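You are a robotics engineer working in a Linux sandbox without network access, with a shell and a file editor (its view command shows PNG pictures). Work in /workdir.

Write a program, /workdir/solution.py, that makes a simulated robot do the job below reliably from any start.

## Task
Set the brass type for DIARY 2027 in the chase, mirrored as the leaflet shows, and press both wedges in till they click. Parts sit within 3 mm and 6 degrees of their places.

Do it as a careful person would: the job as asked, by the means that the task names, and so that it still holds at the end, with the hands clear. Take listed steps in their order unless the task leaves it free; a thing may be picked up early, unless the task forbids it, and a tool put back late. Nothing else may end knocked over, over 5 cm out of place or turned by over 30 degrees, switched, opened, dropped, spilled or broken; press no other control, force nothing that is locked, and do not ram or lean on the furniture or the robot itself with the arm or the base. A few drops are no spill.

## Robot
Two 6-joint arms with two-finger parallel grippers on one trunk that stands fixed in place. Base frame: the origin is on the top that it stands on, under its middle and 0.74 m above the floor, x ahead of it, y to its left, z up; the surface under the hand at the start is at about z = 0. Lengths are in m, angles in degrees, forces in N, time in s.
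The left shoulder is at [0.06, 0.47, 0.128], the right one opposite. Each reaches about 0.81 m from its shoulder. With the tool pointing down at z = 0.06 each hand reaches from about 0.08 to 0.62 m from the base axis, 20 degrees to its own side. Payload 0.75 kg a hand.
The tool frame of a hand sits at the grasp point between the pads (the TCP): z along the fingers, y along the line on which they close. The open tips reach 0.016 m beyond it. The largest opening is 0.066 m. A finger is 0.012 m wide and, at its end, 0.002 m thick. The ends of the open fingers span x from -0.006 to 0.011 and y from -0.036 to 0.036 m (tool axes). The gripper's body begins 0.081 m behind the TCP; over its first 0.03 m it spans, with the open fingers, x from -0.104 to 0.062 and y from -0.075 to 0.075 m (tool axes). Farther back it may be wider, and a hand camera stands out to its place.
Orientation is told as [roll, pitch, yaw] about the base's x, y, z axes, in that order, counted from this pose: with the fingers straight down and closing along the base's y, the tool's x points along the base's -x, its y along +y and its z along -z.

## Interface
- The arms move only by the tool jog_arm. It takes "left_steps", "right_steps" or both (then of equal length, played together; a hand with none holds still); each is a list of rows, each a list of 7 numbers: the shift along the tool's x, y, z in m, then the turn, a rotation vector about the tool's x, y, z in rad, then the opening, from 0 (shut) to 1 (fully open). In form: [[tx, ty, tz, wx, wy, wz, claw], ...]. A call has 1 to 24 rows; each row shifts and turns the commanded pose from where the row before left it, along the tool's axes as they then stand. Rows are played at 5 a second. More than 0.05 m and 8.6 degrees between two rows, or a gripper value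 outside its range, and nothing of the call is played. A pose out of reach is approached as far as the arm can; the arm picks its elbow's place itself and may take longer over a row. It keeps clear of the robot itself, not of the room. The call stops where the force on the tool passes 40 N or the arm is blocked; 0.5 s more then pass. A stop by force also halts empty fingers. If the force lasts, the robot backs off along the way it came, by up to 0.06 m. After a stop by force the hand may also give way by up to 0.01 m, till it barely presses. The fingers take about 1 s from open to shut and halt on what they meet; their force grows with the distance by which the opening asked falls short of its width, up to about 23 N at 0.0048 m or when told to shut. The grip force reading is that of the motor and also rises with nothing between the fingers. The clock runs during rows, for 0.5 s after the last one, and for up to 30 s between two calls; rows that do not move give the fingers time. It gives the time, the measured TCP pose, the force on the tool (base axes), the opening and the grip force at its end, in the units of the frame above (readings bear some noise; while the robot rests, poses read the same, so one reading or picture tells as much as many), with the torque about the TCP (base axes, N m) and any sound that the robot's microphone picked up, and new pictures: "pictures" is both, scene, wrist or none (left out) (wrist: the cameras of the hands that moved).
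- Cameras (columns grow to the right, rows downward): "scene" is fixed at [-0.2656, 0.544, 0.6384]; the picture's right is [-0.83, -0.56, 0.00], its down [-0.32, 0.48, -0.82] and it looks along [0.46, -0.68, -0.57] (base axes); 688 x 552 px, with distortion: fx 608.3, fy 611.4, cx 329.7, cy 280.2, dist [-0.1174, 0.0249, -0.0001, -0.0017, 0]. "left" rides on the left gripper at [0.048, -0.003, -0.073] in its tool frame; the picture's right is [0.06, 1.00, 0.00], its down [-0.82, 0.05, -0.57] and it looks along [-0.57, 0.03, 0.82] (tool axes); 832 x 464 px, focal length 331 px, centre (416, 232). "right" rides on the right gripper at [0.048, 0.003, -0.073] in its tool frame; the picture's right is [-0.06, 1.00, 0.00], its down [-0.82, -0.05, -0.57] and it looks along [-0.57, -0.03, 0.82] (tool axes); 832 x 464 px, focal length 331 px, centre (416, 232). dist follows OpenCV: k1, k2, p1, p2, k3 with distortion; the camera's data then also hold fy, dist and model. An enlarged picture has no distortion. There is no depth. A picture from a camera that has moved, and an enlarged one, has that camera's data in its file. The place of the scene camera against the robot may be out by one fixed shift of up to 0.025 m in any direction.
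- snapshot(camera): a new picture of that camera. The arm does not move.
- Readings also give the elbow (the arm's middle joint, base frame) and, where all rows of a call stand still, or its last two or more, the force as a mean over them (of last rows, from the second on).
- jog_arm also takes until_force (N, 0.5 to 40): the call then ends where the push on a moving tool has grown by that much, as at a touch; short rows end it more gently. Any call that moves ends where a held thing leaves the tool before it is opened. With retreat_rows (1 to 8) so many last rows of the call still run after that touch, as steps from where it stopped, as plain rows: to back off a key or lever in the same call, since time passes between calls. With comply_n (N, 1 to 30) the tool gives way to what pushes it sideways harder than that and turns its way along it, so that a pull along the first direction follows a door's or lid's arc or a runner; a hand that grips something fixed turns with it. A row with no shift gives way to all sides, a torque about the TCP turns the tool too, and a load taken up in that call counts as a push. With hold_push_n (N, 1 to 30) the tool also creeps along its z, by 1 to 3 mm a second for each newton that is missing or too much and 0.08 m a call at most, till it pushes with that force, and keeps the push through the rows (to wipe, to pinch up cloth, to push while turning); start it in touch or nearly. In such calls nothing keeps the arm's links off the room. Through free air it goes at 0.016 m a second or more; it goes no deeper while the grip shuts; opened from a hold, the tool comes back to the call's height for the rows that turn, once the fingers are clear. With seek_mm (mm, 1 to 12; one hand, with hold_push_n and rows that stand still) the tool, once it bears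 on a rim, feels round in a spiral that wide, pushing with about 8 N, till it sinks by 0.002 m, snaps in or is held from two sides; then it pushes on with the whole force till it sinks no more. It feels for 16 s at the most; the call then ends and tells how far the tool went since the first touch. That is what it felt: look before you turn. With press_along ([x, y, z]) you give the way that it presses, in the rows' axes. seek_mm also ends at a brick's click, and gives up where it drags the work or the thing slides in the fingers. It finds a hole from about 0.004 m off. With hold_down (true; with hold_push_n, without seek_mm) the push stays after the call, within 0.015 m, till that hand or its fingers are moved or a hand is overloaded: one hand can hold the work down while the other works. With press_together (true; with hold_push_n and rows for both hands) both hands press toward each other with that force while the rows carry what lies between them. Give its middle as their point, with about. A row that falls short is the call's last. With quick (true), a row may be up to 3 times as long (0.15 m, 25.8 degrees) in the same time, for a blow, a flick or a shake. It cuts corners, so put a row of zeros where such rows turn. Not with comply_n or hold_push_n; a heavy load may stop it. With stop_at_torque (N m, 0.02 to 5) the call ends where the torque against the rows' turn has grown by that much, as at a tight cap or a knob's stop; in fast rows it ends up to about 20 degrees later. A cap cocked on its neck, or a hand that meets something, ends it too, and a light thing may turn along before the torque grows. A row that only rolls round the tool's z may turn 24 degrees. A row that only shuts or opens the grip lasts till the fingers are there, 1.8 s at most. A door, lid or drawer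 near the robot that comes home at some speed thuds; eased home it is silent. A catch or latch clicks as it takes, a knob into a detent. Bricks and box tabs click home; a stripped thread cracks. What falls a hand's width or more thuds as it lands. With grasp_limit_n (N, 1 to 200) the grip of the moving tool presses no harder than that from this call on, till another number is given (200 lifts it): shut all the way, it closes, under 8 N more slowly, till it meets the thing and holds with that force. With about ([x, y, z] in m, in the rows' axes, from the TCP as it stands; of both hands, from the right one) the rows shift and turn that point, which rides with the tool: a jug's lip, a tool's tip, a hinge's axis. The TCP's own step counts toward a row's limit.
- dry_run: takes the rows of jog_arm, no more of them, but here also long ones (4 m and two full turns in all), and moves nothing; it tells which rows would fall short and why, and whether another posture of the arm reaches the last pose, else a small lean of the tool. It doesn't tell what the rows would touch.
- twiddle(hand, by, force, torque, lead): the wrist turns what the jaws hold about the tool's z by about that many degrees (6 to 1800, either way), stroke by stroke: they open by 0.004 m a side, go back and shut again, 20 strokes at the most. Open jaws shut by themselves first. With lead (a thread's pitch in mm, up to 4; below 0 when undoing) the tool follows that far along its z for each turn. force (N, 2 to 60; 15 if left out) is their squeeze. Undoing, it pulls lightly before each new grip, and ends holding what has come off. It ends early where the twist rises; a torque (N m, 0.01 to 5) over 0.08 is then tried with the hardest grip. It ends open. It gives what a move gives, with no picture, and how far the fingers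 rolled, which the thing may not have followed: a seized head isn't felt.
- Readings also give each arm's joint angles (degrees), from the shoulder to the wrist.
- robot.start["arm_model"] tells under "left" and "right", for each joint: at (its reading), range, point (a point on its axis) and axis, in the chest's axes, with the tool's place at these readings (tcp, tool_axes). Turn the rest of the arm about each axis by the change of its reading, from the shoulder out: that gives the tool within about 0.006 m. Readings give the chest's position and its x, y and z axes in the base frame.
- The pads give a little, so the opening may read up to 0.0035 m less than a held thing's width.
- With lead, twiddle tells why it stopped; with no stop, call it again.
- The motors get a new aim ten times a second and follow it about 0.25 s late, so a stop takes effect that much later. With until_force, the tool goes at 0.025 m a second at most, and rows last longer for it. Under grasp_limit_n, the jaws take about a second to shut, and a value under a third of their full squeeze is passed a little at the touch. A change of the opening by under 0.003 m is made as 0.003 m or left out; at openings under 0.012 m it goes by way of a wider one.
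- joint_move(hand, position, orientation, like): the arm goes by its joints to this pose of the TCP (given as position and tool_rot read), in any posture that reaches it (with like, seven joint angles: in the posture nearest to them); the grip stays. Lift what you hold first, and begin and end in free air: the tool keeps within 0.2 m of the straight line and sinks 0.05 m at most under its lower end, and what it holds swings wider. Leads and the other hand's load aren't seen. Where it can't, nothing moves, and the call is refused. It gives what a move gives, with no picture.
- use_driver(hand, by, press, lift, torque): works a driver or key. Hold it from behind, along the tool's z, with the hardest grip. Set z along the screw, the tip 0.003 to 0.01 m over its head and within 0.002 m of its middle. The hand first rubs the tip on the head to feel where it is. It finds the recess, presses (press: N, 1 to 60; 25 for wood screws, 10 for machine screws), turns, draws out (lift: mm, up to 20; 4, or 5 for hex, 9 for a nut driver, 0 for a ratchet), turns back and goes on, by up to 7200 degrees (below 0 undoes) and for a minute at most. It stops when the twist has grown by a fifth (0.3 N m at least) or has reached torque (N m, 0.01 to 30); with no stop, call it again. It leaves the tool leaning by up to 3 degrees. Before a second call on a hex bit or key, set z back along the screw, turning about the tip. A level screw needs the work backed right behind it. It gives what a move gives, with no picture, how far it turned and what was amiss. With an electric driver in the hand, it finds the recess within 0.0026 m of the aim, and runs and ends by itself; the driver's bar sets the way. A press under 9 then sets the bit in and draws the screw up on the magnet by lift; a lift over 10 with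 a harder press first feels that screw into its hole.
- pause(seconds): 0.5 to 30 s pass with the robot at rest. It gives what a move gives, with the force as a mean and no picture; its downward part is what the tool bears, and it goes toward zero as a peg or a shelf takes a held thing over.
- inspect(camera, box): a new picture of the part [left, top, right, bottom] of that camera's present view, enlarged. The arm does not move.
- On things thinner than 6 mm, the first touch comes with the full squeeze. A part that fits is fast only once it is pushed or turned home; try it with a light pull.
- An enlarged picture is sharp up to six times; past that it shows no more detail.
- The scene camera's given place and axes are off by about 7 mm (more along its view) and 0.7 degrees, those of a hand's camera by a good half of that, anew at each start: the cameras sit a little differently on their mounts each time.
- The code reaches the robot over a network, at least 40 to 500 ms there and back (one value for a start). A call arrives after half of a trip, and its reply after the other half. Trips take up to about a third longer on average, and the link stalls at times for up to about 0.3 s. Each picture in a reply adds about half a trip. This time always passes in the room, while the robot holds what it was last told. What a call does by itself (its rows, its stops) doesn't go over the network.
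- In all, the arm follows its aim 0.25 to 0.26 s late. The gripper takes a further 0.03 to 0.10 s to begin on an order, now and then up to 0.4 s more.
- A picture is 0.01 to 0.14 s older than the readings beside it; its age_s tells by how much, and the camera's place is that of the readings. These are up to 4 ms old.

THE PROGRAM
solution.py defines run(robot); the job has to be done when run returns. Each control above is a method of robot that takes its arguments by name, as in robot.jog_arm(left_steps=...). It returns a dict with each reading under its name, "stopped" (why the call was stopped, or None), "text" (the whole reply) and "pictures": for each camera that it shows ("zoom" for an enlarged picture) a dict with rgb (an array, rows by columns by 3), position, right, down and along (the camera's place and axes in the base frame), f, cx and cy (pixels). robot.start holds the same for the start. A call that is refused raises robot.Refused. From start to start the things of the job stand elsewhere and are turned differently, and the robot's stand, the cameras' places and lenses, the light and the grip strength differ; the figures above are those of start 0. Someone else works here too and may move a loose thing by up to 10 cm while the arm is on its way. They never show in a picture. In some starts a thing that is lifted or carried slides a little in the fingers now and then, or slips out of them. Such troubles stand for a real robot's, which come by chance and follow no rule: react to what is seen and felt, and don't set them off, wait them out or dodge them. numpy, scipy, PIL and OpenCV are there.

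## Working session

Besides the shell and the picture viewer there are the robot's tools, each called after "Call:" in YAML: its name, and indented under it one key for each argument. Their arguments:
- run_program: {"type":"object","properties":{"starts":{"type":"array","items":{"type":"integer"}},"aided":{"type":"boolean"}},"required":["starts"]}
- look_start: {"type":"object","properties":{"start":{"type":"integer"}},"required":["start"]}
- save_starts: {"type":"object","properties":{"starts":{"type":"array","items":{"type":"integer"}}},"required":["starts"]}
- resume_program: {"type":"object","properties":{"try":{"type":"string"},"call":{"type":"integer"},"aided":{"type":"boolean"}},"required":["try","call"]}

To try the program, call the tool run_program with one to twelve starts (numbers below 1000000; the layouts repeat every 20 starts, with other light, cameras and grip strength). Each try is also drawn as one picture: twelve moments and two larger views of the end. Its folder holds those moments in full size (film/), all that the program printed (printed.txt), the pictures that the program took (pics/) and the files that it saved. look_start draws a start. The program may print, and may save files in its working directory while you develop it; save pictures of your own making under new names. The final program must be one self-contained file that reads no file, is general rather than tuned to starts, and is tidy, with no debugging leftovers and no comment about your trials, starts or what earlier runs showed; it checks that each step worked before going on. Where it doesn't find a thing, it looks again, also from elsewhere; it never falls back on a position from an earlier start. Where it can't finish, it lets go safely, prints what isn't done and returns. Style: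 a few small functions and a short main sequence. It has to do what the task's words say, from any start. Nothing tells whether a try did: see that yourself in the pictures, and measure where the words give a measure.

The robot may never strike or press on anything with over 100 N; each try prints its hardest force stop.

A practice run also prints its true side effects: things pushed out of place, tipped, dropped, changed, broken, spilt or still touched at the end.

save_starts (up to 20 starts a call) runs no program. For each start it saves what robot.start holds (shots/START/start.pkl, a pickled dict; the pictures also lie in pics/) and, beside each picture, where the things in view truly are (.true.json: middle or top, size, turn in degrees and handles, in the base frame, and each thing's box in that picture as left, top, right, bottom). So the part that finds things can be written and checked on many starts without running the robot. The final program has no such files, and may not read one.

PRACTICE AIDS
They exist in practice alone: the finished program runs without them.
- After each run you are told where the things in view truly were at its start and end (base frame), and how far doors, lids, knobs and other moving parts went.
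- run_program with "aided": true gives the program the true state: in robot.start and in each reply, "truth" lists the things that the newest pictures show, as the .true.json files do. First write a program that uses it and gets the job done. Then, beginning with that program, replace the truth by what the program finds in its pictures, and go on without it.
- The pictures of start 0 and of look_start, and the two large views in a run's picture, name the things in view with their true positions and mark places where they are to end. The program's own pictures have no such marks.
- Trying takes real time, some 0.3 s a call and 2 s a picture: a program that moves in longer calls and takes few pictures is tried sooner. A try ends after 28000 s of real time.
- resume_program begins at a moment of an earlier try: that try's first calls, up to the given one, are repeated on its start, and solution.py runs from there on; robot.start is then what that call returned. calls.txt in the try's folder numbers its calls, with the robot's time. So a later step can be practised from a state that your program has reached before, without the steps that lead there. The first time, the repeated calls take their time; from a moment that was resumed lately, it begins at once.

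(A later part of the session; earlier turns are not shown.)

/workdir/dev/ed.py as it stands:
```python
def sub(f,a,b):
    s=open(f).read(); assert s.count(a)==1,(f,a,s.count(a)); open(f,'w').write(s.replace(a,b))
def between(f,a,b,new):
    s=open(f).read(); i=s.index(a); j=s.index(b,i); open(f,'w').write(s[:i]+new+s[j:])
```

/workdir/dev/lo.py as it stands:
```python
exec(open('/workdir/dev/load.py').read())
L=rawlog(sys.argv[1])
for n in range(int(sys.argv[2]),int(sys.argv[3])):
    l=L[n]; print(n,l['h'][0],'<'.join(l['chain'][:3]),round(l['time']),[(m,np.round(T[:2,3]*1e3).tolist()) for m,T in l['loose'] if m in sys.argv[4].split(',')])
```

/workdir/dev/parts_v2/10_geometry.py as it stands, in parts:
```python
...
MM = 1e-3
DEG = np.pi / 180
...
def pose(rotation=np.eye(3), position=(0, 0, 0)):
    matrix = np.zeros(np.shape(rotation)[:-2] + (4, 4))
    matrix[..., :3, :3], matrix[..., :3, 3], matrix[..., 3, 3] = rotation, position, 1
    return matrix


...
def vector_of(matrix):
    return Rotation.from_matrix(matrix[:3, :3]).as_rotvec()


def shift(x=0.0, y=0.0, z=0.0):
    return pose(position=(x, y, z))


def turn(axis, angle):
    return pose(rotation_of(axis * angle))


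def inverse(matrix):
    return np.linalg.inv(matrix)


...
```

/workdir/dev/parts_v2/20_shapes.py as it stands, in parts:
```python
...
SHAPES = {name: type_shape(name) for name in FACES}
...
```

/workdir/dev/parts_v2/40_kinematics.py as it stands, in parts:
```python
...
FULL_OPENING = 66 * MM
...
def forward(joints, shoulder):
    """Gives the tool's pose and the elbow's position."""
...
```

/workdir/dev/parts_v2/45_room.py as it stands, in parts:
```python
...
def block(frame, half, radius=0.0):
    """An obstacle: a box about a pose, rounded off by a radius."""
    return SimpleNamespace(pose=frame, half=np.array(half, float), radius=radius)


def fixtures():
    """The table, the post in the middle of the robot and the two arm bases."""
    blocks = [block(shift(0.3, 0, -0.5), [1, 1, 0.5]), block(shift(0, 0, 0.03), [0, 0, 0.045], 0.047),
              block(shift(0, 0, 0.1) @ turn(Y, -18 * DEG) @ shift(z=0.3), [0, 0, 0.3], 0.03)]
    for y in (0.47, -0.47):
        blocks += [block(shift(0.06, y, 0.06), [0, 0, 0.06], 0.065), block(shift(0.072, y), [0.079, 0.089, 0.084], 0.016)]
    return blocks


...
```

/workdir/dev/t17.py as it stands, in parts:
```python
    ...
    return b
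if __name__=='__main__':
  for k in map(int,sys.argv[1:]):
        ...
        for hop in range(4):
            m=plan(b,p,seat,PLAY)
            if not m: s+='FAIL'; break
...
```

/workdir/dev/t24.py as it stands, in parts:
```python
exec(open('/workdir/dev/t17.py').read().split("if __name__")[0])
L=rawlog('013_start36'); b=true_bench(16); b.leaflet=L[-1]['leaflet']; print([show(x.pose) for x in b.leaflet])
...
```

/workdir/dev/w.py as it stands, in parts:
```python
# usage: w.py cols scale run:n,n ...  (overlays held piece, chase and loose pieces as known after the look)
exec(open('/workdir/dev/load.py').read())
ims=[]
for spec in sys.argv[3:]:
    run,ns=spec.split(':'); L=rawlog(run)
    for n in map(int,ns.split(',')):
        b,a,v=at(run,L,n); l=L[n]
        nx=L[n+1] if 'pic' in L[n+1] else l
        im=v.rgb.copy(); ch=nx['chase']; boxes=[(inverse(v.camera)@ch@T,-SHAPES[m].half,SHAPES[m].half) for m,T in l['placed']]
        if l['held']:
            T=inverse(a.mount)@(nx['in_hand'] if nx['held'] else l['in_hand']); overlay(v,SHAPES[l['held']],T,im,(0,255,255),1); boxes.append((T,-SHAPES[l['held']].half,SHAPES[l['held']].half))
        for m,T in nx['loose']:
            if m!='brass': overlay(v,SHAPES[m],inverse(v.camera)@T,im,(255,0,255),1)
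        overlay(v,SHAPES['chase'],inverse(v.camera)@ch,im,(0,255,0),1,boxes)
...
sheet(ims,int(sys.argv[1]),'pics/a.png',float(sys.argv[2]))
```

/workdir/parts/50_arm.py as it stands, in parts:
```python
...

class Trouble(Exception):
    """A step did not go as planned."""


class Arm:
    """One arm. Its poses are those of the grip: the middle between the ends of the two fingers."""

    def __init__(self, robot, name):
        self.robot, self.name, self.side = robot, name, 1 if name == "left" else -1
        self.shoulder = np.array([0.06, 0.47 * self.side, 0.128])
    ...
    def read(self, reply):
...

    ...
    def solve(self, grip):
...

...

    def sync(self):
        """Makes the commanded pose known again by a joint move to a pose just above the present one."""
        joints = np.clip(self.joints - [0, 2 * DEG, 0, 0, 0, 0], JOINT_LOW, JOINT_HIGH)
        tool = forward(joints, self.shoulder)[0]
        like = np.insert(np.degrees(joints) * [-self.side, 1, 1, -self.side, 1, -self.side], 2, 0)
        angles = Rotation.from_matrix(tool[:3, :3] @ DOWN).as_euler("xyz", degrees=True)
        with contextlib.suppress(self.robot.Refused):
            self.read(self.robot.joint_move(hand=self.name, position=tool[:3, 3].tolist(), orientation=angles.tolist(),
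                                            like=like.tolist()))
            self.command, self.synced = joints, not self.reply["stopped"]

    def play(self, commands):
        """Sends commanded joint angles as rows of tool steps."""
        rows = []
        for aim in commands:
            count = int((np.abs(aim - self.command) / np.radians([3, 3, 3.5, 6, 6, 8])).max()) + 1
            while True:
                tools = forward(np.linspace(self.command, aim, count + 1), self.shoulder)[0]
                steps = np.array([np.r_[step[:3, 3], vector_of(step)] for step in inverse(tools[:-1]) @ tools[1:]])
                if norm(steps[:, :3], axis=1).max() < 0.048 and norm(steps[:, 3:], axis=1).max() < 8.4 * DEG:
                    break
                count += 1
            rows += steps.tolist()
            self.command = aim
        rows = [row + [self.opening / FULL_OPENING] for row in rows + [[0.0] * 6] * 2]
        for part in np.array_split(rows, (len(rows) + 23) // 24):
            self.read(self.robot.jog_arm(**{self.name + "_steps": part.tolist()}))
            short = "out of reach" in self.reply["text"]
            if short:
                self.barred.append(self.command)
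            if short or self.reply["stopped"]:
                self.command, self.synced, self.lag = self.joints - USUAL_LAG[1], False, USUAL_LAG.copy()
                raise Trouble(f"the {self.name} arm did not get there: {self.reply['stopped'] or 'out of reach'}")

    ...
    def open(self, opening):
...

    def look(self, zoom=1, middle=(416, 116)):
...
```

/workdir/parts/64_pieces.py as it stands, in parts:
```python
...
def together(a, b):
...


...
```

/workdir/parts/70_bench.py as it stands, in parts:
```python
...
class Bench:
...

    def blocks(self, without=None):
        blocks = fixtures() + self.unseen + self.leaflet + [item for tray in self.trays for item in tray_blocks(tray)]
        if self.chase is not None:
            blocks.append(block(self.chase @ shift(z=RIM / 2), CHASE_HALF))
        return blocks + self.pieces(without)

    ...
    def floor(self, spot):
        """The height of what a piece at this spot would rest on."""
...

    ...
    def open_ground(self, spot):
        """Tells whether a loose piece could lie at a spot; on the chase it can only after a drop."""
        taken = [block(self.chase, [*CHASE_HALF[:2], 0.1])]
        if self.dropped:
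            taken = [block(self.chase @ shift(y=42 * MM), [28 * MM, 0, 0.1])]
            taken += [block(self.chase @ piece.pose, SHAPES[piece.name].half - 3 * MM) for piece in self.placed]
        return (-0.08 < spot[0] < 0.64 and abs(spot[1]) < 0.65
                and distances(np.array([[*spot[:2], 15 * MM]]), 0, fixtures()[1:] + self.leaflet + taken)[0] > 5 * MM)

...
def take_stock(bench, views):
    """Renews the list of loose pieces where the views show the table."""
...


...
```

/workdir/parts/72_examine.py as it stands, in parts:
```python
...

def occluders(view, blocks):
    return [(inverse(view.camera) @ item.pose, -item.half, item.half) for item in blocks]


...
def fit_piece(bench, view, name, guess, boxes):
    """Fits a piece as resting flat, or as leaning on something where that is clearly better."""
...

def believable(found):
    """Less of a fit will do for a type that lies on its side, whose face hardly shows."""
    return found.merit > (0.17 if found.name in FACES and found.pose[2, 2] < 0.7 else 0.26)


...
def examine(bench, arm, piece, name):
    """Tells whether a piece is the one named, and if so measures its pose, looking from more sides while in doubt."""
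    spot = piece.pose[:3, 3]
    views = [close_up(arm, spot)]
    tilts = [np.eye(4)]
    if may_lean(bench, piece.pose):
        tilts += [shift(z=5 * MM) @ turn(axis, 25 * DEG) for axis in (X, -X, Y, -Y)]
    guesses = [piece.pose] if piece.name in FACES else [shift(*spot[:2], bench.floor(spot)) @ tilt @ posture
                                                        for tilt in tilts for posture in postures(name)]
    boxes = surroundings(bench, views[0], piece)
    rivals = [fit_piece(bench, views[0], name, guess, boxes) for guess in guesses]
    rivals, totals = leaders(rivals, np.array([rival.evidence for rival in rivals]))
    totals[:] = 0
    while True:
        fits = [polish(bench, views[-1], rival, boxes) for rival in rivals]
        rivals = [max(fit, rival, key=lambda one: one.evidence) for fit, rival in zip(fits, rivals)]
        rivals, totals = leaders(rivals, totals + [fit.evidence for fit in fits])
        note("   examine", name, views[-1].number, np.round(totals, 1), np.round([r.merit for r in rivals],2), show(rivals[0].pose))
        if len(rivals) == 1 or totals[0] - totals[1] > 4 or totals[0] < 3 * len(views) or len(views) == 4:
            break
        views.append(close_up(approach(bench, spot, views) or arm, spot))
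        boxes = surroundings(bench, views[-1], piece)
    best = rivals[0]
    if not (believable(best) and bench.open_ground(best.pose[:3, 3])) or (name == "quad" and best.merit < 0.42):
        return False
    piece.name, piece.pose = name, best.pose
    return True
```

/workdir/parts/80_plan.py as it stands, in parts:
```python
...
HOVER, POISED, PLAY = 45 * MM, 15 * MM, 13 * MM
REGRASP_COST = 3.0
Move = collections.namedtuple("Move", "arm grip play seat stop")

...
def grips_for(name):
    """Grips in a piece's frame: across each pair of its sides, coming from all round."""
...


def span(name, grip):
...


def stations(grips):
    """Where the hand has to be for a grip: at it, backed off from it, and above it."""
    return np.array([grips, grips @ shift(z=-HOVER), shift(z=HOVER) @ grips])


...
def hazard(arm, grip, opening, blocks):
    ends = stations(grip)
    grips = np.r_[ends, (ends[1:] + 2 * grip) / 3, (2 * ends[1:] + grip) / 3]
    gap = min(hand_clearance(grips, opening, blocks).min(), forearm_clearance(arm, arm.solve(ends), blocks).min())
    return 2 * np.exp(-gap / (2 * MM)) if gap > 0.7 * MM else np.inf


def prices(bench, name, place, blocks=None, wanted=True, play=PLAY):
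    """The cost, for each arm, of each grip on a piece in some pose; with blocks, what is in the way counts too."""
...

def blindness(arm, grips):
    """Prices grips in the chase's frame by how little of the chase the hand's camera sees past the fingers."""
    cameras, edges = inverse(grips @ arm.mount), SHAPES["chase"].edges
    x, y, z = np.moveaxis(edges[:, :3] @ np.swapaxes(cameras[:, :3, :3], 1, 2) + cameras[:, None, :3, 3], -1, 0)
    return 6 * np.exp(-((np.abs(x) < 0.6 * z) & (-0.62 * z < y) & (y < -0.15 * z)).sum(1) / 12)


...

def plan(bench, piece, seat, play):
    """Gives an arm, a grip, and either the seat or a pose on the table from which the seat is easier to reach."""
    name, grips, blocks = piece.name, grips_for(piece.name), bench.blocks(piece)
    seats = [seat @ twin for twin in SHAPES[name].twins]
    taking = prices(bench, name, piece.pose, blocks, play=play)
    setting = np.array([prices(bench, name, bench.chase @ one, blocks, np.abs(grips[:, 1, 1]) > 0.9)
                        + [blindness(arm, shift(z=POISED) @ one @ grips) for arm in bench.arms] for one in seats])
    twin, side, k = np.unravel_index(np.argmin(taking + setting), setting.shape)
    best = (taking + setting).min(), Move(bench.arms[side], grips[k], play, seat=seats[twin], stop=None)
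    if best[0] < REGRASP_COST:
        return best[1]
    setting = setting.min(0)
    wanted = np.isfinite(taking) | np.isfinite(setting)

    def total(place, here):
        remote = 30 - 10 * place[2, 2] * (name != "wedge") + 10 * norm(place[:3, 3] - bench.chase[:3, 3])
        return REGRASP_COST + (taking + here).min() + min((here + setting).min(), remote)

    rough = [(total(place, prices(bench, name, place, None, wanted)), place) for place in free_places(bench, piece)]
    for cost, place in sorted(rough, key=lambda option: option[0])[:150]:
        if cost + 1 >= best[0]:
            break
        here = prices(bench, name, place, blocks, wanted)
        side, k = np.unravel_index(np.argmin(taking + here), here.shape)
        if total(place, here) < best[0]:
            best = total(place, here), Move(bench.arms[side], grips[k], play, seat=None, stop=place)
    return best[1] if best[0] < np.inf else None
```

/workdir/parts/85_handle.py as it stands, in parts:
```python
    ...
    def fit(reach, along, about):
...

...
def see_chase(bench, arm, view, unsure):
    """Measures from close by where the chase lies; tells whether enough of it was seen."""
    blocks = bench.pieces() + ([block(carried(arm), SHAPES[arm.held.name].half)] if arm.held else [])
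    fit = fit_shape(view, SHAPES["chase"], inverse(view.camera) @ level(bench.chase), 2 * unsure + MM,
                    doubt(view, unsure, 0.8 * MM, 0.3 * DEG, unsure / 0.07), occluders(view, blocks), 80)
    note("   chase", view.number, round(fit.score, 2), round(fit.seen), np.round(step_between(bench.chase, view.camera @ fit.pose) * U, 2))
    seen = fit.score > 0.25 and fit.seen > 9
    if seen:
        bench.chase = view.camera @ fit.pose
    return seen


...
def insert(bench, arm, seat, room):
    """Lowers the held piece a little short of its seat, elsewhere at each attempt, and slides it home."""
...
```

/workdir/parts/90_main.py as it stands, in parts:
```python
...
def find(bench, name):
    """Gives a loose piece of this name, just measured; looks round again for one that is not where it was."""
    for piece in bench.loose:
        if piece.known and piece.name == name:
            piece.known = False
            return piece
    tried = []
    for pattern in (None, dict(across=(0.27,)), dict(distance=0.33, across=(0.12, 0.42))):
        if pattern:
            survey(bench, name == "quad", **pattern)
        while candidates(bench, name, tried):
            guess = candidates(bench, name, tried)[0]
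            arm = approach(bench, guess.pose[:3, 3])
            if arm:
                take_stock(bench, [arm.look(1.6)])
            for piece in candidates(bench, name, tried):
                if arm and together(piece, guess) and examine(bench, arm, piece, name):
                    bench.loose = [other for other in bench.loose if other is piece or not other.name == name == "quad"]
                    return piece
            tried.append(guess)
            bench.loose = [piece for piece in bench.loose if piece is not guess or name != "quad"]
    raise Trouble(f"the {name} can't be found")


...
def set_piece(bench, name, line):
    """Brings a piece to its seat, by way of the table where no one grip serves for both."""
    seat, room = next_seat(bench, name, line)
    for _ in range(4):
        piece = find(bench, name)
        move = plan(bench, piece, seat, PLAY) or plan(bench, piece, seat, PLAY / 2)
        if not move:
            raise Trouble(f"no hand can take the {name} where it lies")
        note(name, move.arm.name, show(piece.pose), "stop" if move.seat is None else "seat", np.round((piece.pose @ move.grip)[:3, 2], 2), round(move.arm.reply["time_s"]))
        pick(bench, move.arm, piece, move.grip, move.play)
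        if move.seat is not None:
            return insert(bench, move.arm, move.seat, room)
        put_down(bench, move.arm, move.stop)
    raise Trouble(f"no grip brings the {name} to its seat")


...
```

```bash
cd /workdir && python dev/lo.py 019_start50 26 28 quad; python dev/lo.py 019_start50 115 117 quad;  python dev/lo.py 019_start60 27 28 quad; python dev/w.py 2 1 019_start50:26,27,115,116 019_start60:27,28
```

```text
26 r find<look_round<persist 241 [('quad', [289.0, -450.0]), ('quad', [318.0, -454.0]), ('quad', [-32.0, -467.0])]
27 r close_up<examine<find 241 [('quad', [289.0, -450.0]), ('quad', [318.0, -454.0]), ('quad', [-32.0, -467.0])]
115 r find<set_piece<persist 749 [('quad', [300.0, -449.0])]
116 r close_up<examine<find 749 [('quad', [300.0, -449.0])]
27 l find<look_round<persist 266 [('quad', [318.0, -45.0]), ('quad', [-32.0, -461.0]), ('quad', [408.0, -123.0])]
```

View /workdir/pics/a.png

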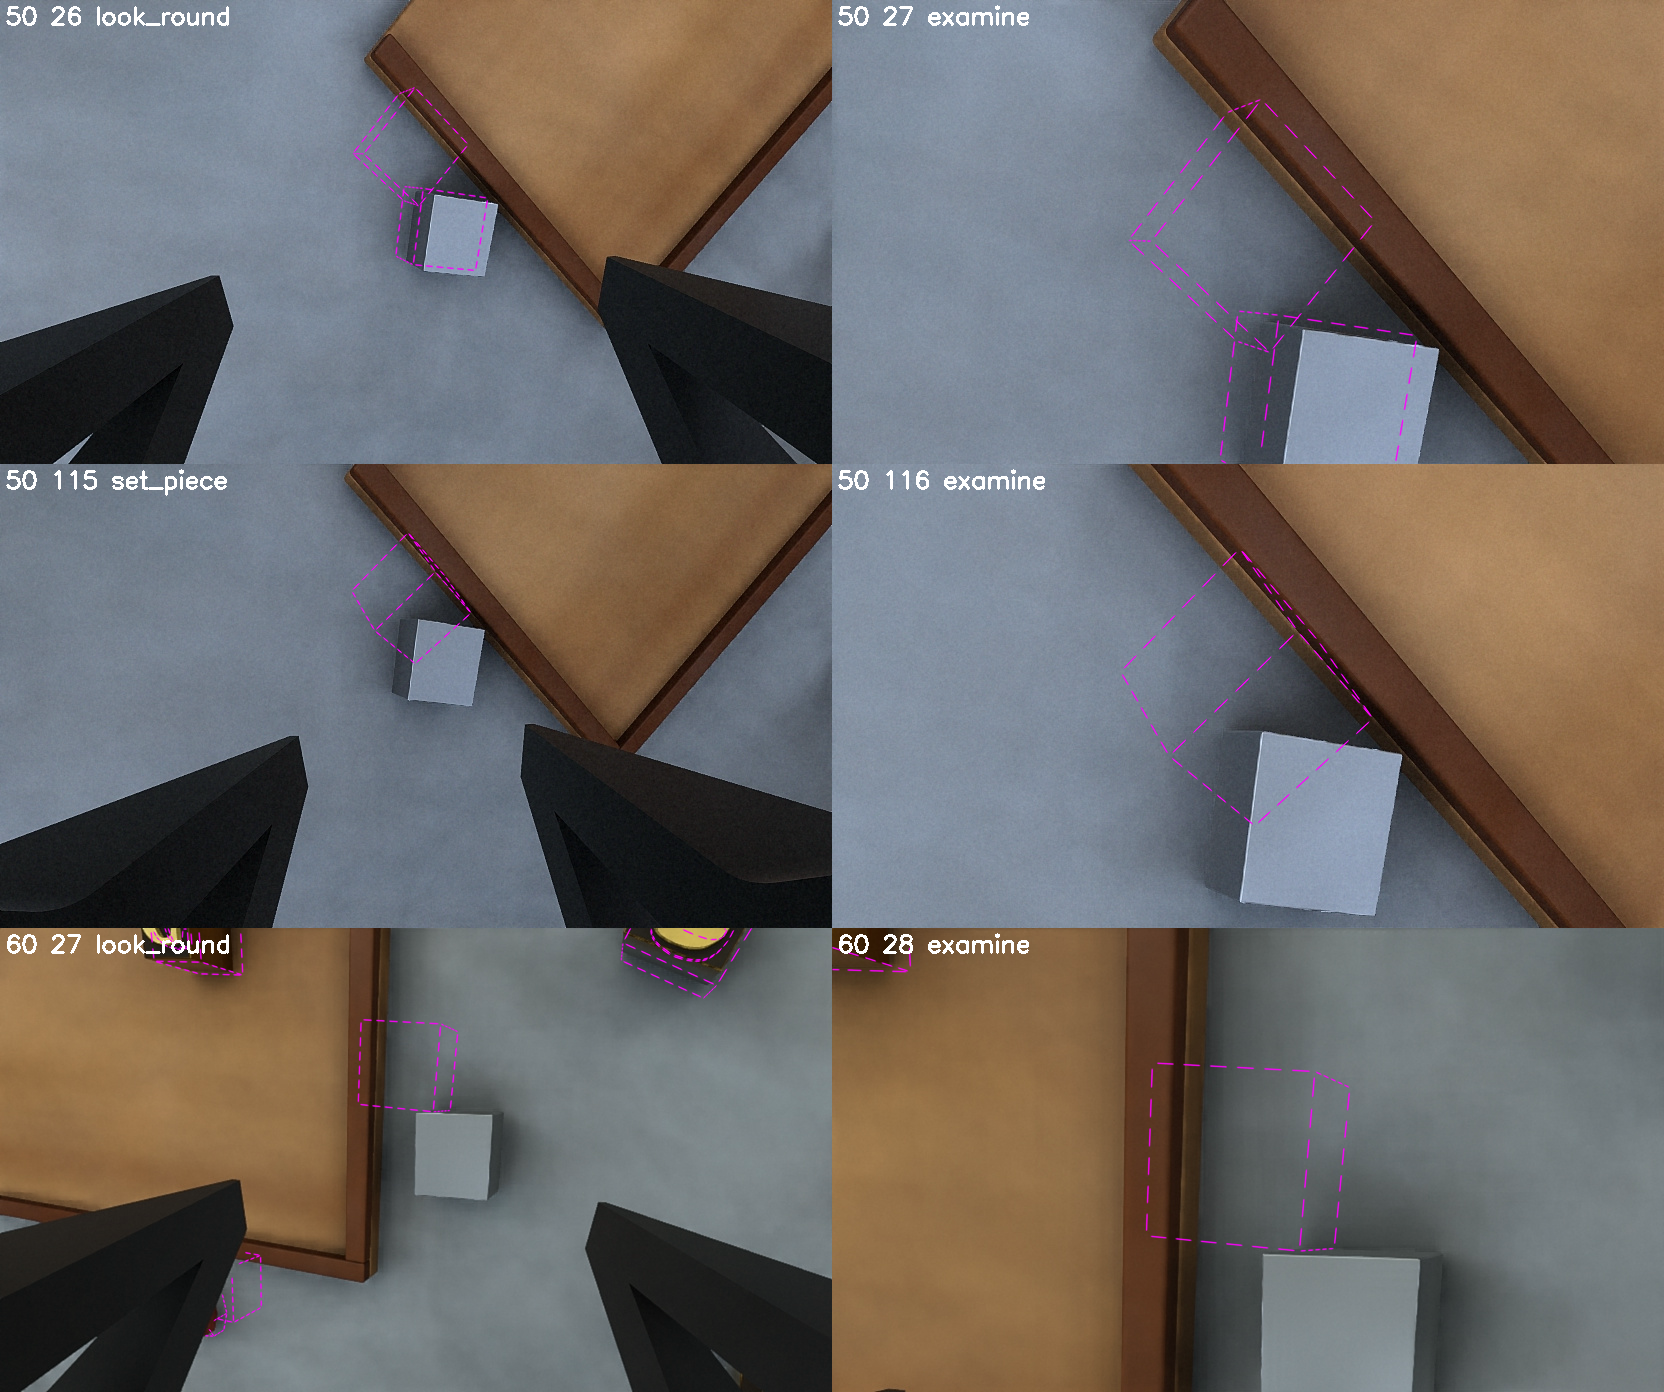

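```bash
cd /workdir && cp -r parts dev/parts_v3 && python - <<'E'
exec(open('dev/ed.py').read())
sub('parts/85_handle.py','fit.score > 0.25 and fit.seen > 9','fit.score > 0.15 and fit.seen > 9')
sub('parts/45_room.py','''        blocks += [block(shift(0.06, y, 0.06), [0, 0, 0.06], 0.065), block(shift(0.072, y), [0.079, 0.089, 0.084], 0.016)]
    return blocks
''','''        blocks += [block(shift(0.06, y, 0.06), [0, 0, 0.06], 0.065), block(shift(0.06, y), [0, 0, 0], 0.09)]
    return blocks


def base_margins():
    """The space round the arm bases into which the robot may refuse to move a hand."""
    return [block(shift(0.072, y), [0.079, 0.089, 0.084], 0.016) for y in (0.47, -0.47)]
''')
sub('parts/70_bench.py','''    def blocks(self, without=None):
        blocks = fixtures()''','''    def blocks(self, without=None):
        return self.solids(without) + base_margins()

    def solids(self, without=None):
        blocks = fixtures()''')
sub('parts/70_bench.py','abs(spot[1]) < 0.65','abs(spot[1]) < 0.6')
sub('parts/50_arm.py','''class Trouble(Exception):
    """A step did not go as planned."""
''','''class Trouble(Exception):
    """A step did not go as planned."""


def tool_steps(joints, shoulder):
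    """The shifts and turns, in the tool's axes, that lead through a list of joint angles."""
    tools = forward(joints, shoulder)[0]
    return np.array([np.r_[step[:3, 3], vector_of(step)] for step in inverse(tools[:-1]) @ tools[1:]])
''')
sub('parts/50_arm.py','''                tools = forward(np.linspace(self.command, aim, count + 1), self.shoulder)[0]
                steps = np.array([np.r_[step[:3, 3], vector_of(step)] for step in inverse(tools[:-1]) @ tools[1:]])
''','''                steps = tool_steps(np.linspace(self.command, aim, count + 1), self.shoulder)
''')
sub('parts/50_arm.py','''    def sync(self):''','''    def allowed(self, grips, opening):
        """Asks the robot whether it would take the grip through these poses, coming from above."""
        way_in = np.linspace(self.command, self.solve(shift(z=50 * MM) @ grips[0]), 8)
        rows = np.insert(tool_steps(np.r_[way_in, self.solve(grips)], self.shoulder), 6, opening / FULL_OPENING, axis=1)
        with contextlib.suppress(self.robot.Refused):
            return "fall short" not in self.robot.dry_run(**{self.name + "_steps": rows.tolist()})["text"]

    def sync(self):''')
sub('parts/80_plan.py','''    """Where the hand has to be for a grip: at it, backed off from it, and above it."""
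    return np.array([grips, grips @ shift(z=-HOVER), shift(z=HOVER) @ grips])''','''    """Where the hand has to be for a grip: backed off from it, at it, and above it."""
    return np.array([grips @ shift(z=-HOVER), grips, shift(z=HOVER) @ grips])''')
sub('parts/80_plan.py','np.r_[ends, (ends[1:] + 2 * grip) / 3, (2 * ends[1:] + grip) / 3]','np.r_[ends, (ends[::2] + 2 * grip) / 3, (2 * ends[::2] + grip) / 3]')
sub('parts/80_plan.py','''def blindness(arm, grips):''','''def taking_prices(bench, piece, play):
    """Prices the grips on a piece where it lies; close to an arm's base, the robot is asked what it allows."""
    lowest = piece.pose[2, 3] - np.abs(piece.pose[2, :3]) @ SHAPES[piece.name].half
    place = shift(z=max(bench.floor(piece.pose[:3, 3]) - lowest, 0)) @ piece.pose
    costs = prices(bench, piece.name, place, bench.blocks(piece), play=play)
    if np.isinf(costs).all():
        costs = prices(bench, piece.name, place, bench.solids(piece), play=play)
        for side, k in np.argwhere(np.isfinite(costs)):
            grip = grips_for(piece.name)[k]
            if not bench.arms[side].allowed(stations(place @ grip), span(piece.name, grip) + play):
                costs[side, k] = np.inf
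    return costs


def blindness(arm, grips):''')
sub('parts/80_plan.py','def plan(bench, piece, seat, play):','def plan(bench, piece, seat, play, regrasp_cost):')
sub('parts/80_plan.py','taking = prices(bench, name, piece.pose, blocks, play=play)','taking = taking_prices(bench, piece, play)')
sub('parts/80_plan.py','if best[0] < REGRASP_COST:','if best[0] < regrasp_cost:')
sub('parts/80_plan.py','''        remote = 30 - 10 * place[2, 2] * (name != "wedge") + 10 * norm(place[:3, 3] - bench.chase[:3, 3])
        return REGRASP_COST + (taking + here).min() + min((here + setting).min(), remote)
''','''        distance = norm(place[:3, 3] - bench.chase[:3, 3])
        remote = 30 - 10 * place[2, 2] * (name != "wedge") + 10 * distance
        return regrasp_cost + 2 * distance + (taking + here).min() + min((here + setting).min(), remote)
''')
sub('parts/80_plan.py','REGRASP_COST = 3.0\n','')
sub('parts/90_main.py','''    for _ in range(4):
        piece = find(bench, name)
        move = plan(bench, piece, seat, PLAY) or plan(bench, piece, seat, PLAY / 2)''','''    for regrasp_cost in (2.7, 5, 8, 12):
        piece = find(bench, name)
        move = plan(bench, piece, seat, PLAY, regrasp_cost) or plan(bench, piece, seat, PLAY / 2, regrasp_cost)''')
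sub('parts/90_main.py','''                take_stock(bench, [arm.look(1.6)])
''','''                view = arm.look(1.6)
                take_stock(bench, [view])
                if name == "quad":
                    home_in(bench, view, guess)
''')
sub('parts/72_examine.py','''def believable(found):''','''def home_in(bench, view, quad):
    """Searches round a guess at the quad's place, since from afar a rim or shadow beside it can be taken for it."""
    spots = [quad.pose[:3, 3] + [x, y, 0] for x, y in itertools.product(np.linspace(-32, 32, 6) * MM, repeat=2)]
    best = max((fit_piece(bench, view, "quad", shift(*spot[:2], bench.floor(spot) + 10 * MM) @ turn(Z, yaw * DEG), ())
                for spot in spots for yaw in (0, 22, 45, 68)), key=lambda fit: fit.evidence)
    if best.evidence > QUAD_EVIDENCE:
        quad.pose = best.pose
        bench.loose = [piece for piece in bench.loose if piece is quad or not together(piece, quad)]


def believable(found):''')
sub('parts/72_examine.py','''def occluders(view, blocks):''','''QUAD_EVIDENCE = 7


def occluders(view, blocks):''')
sub('parts/72_examine.py','''        if len(rivals) == 1 or totals[0] - totals[1] > 4 or totals[0] < 3 * len(views) or len(views) == 4:
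''','''        faint = totals[0] < len(views) * (QUAD_EVIDENCE if name == "quad" else 3)
        if len(rivals) == 1 or totals[0] - totals[1] > 4 or faint or len(views) == 4:
''')
sub('parts/72_examine.py','''(name == "quad" and best.merit < 0.42):''','''(name == "quad" and (faint or best.merit < 0.42)):''')
sub('dev/t17.py','m=plan(b,p,seat,PLAY)','m=plan(b,p,seat,PLAY,(2.7,5,8,12)[hop])')
sub('dev/t17.py',"if __name__=='__main__':","Arm.allowed=lambda *a:True\nif __name__=='__main__':")
E
python dev/t17.py 0 1 2 3 4 5 6 7 8 9 > /tmp/a.txt & python dev/t17.py 10 11 12 13 14 15 16 17 18 19; wait; cat /tmp/a.txt; python dev/build.py dev/logging.inc
```

```text
10 D:l5 I:l5 A:l0 R:l0 Y:r0 2:r0 0:r0 2:r0 7:l0 quad:r0 wedge:r0>(0.12,-0.08)r40/50 wedge:r15>(0.32,-0.03)r55/35 10 s
11 D:l0 I:l5 A:l0 R:l0 Y:l0 2:l0 0:l0 2:r5 7:r0 quad:r5 wedge:l45 wedge:r0>(0.25,-0.03)l45 7 s
12 D:l5 I:l5 A:l5 R:l0 Y:l0 2:r5 0:r5 2:r0 7:r0 quad:r0 wedge:r45 wedge:l0>(0.32,0.09)r45 7 s
13 D:l0 I:l0 A:r0 R:l0 Y:l0 2:r0 0:r0 2:l0 7:r0 quad:r0 wedge:l0>(0.17,0.12)r40/50 wedge:r40/50 8 s
14 D:r0 I:l5 A:l5 R:l10 Y:r15 2:r0 0:r0 2:r0 7:r0 quad:r0 wedge:l40/50 wedge:l40/50 4 s
15 D:l0 I:l0 A:r0 R:l0 Y:l0 2:r0 0:r0 2:r0 7:r0 quad:r0 wedge:r5>(0.12,-0.08)r40/50 wedge:r0>(0.12,-0.08)r40/50 10 s
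16 D:l0 I:l0 A:l0 R:l0 Y:l0 2:r20 0:l0 2:l5 7:r30 quad:l15 wedge:FAIL wedge:l40/50 7 s
17 D:l10 I:l5 A:l5 R:r0 Y:l5 2:r0 0:r0 2:r10 7:r5 quad:r0 wedge:r10>(0.32,-0.06)l45 wedge:l45 7 s
18 D:l0 I:l0 A:l0 R:l0 Y:l0 2:l5 0:r0 2:l0 7:r0 quad:r0 wedge:l45 wedge:r45 5 s
19 D:l0 I:l0 A:l10 R:l0 Y:l5 2:r0 0:r0 2:r0 7:l0 quad:r15 wedge:r0>(0.20,-0.06)l40/50 wedge:l0>(0.15,0.04)l40/50 8 s
0 D:l0 I:l0 A:l0 R:l0 Y:l0 2:r0 0:l0 2:r0 7:r0 quad:r0 wedge:l40/50 wedge:r45 6 s
1 D:l5 I:l0 A:l0 R:l0 Y:l0 2:r0 0:r0 2:r25 7:r0 quad:r0 wedge:l45 wedge:l0>(0.32,-0.01)r50/40 7 s
2 D:l5 I:l0 A:l0 R:l5 Y:l0 2:l5 0:l0 2:l20 7:l5 quad:l5 wedge:l0>(0.35,0.17)l45 wedge:l40/50 8 s
3 D:l5 I:l0 A:l0 R? Y:l5 2:r5 0:r0 2:r0 7:r0 quad:r5 wedge:l0>(0.12,0.09)r50/40 wedge:l0>(0.12,0.09)r50/40 10 s
4 D:l0 I:l0 A:l0 R:l0 Y:l0 2:r0 0:r0 2:l0 7:l0 quad:l0 wedge:l0>(0.25,-0.01)r45 wedge:r45 9 s
5 D:r0 I:l0 A:l0 R:r15>(0.20,0.02)l0 Y:l5 2:r0 0:r0 2:r0 7:r0 quad:r0 wedge:r45 wedge:r0>(0.20,0.02)l40/50 8 s
6 D:l20 I:l40/50 A:l0 R:l0 Y:l0 2:r10 0:r5>(0.22,0.02)l0 2:l5 7:l0 quad:r25 wedge:l40/50 wedge:l55/35 8 s
7 D:r5 I:r0 A:r5 R:r0 Y:l5 2:r0 0:r5 2:r20>(0.12,-0.08)r5 7:r0 quad:r0 wedge:l50/40 wedge:r0>(0.30,-0.08)l55/35 8 s
8 D:l15>(0.15,0.17)l0 I:l45 A:l0 R:l0 Y:l0 2:r10 0:r5 2:l0 7:r0 quad:r0 wedge:l45 wedge:l40/50 7 s
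9 D:l10 I:r0 A:l5 R:r0 Y:l0 2:r10 0:r0 2:r0 7:l5 quad:r0 wedge:l40/50 wedge:r40/50 5 s
1793 lines
```

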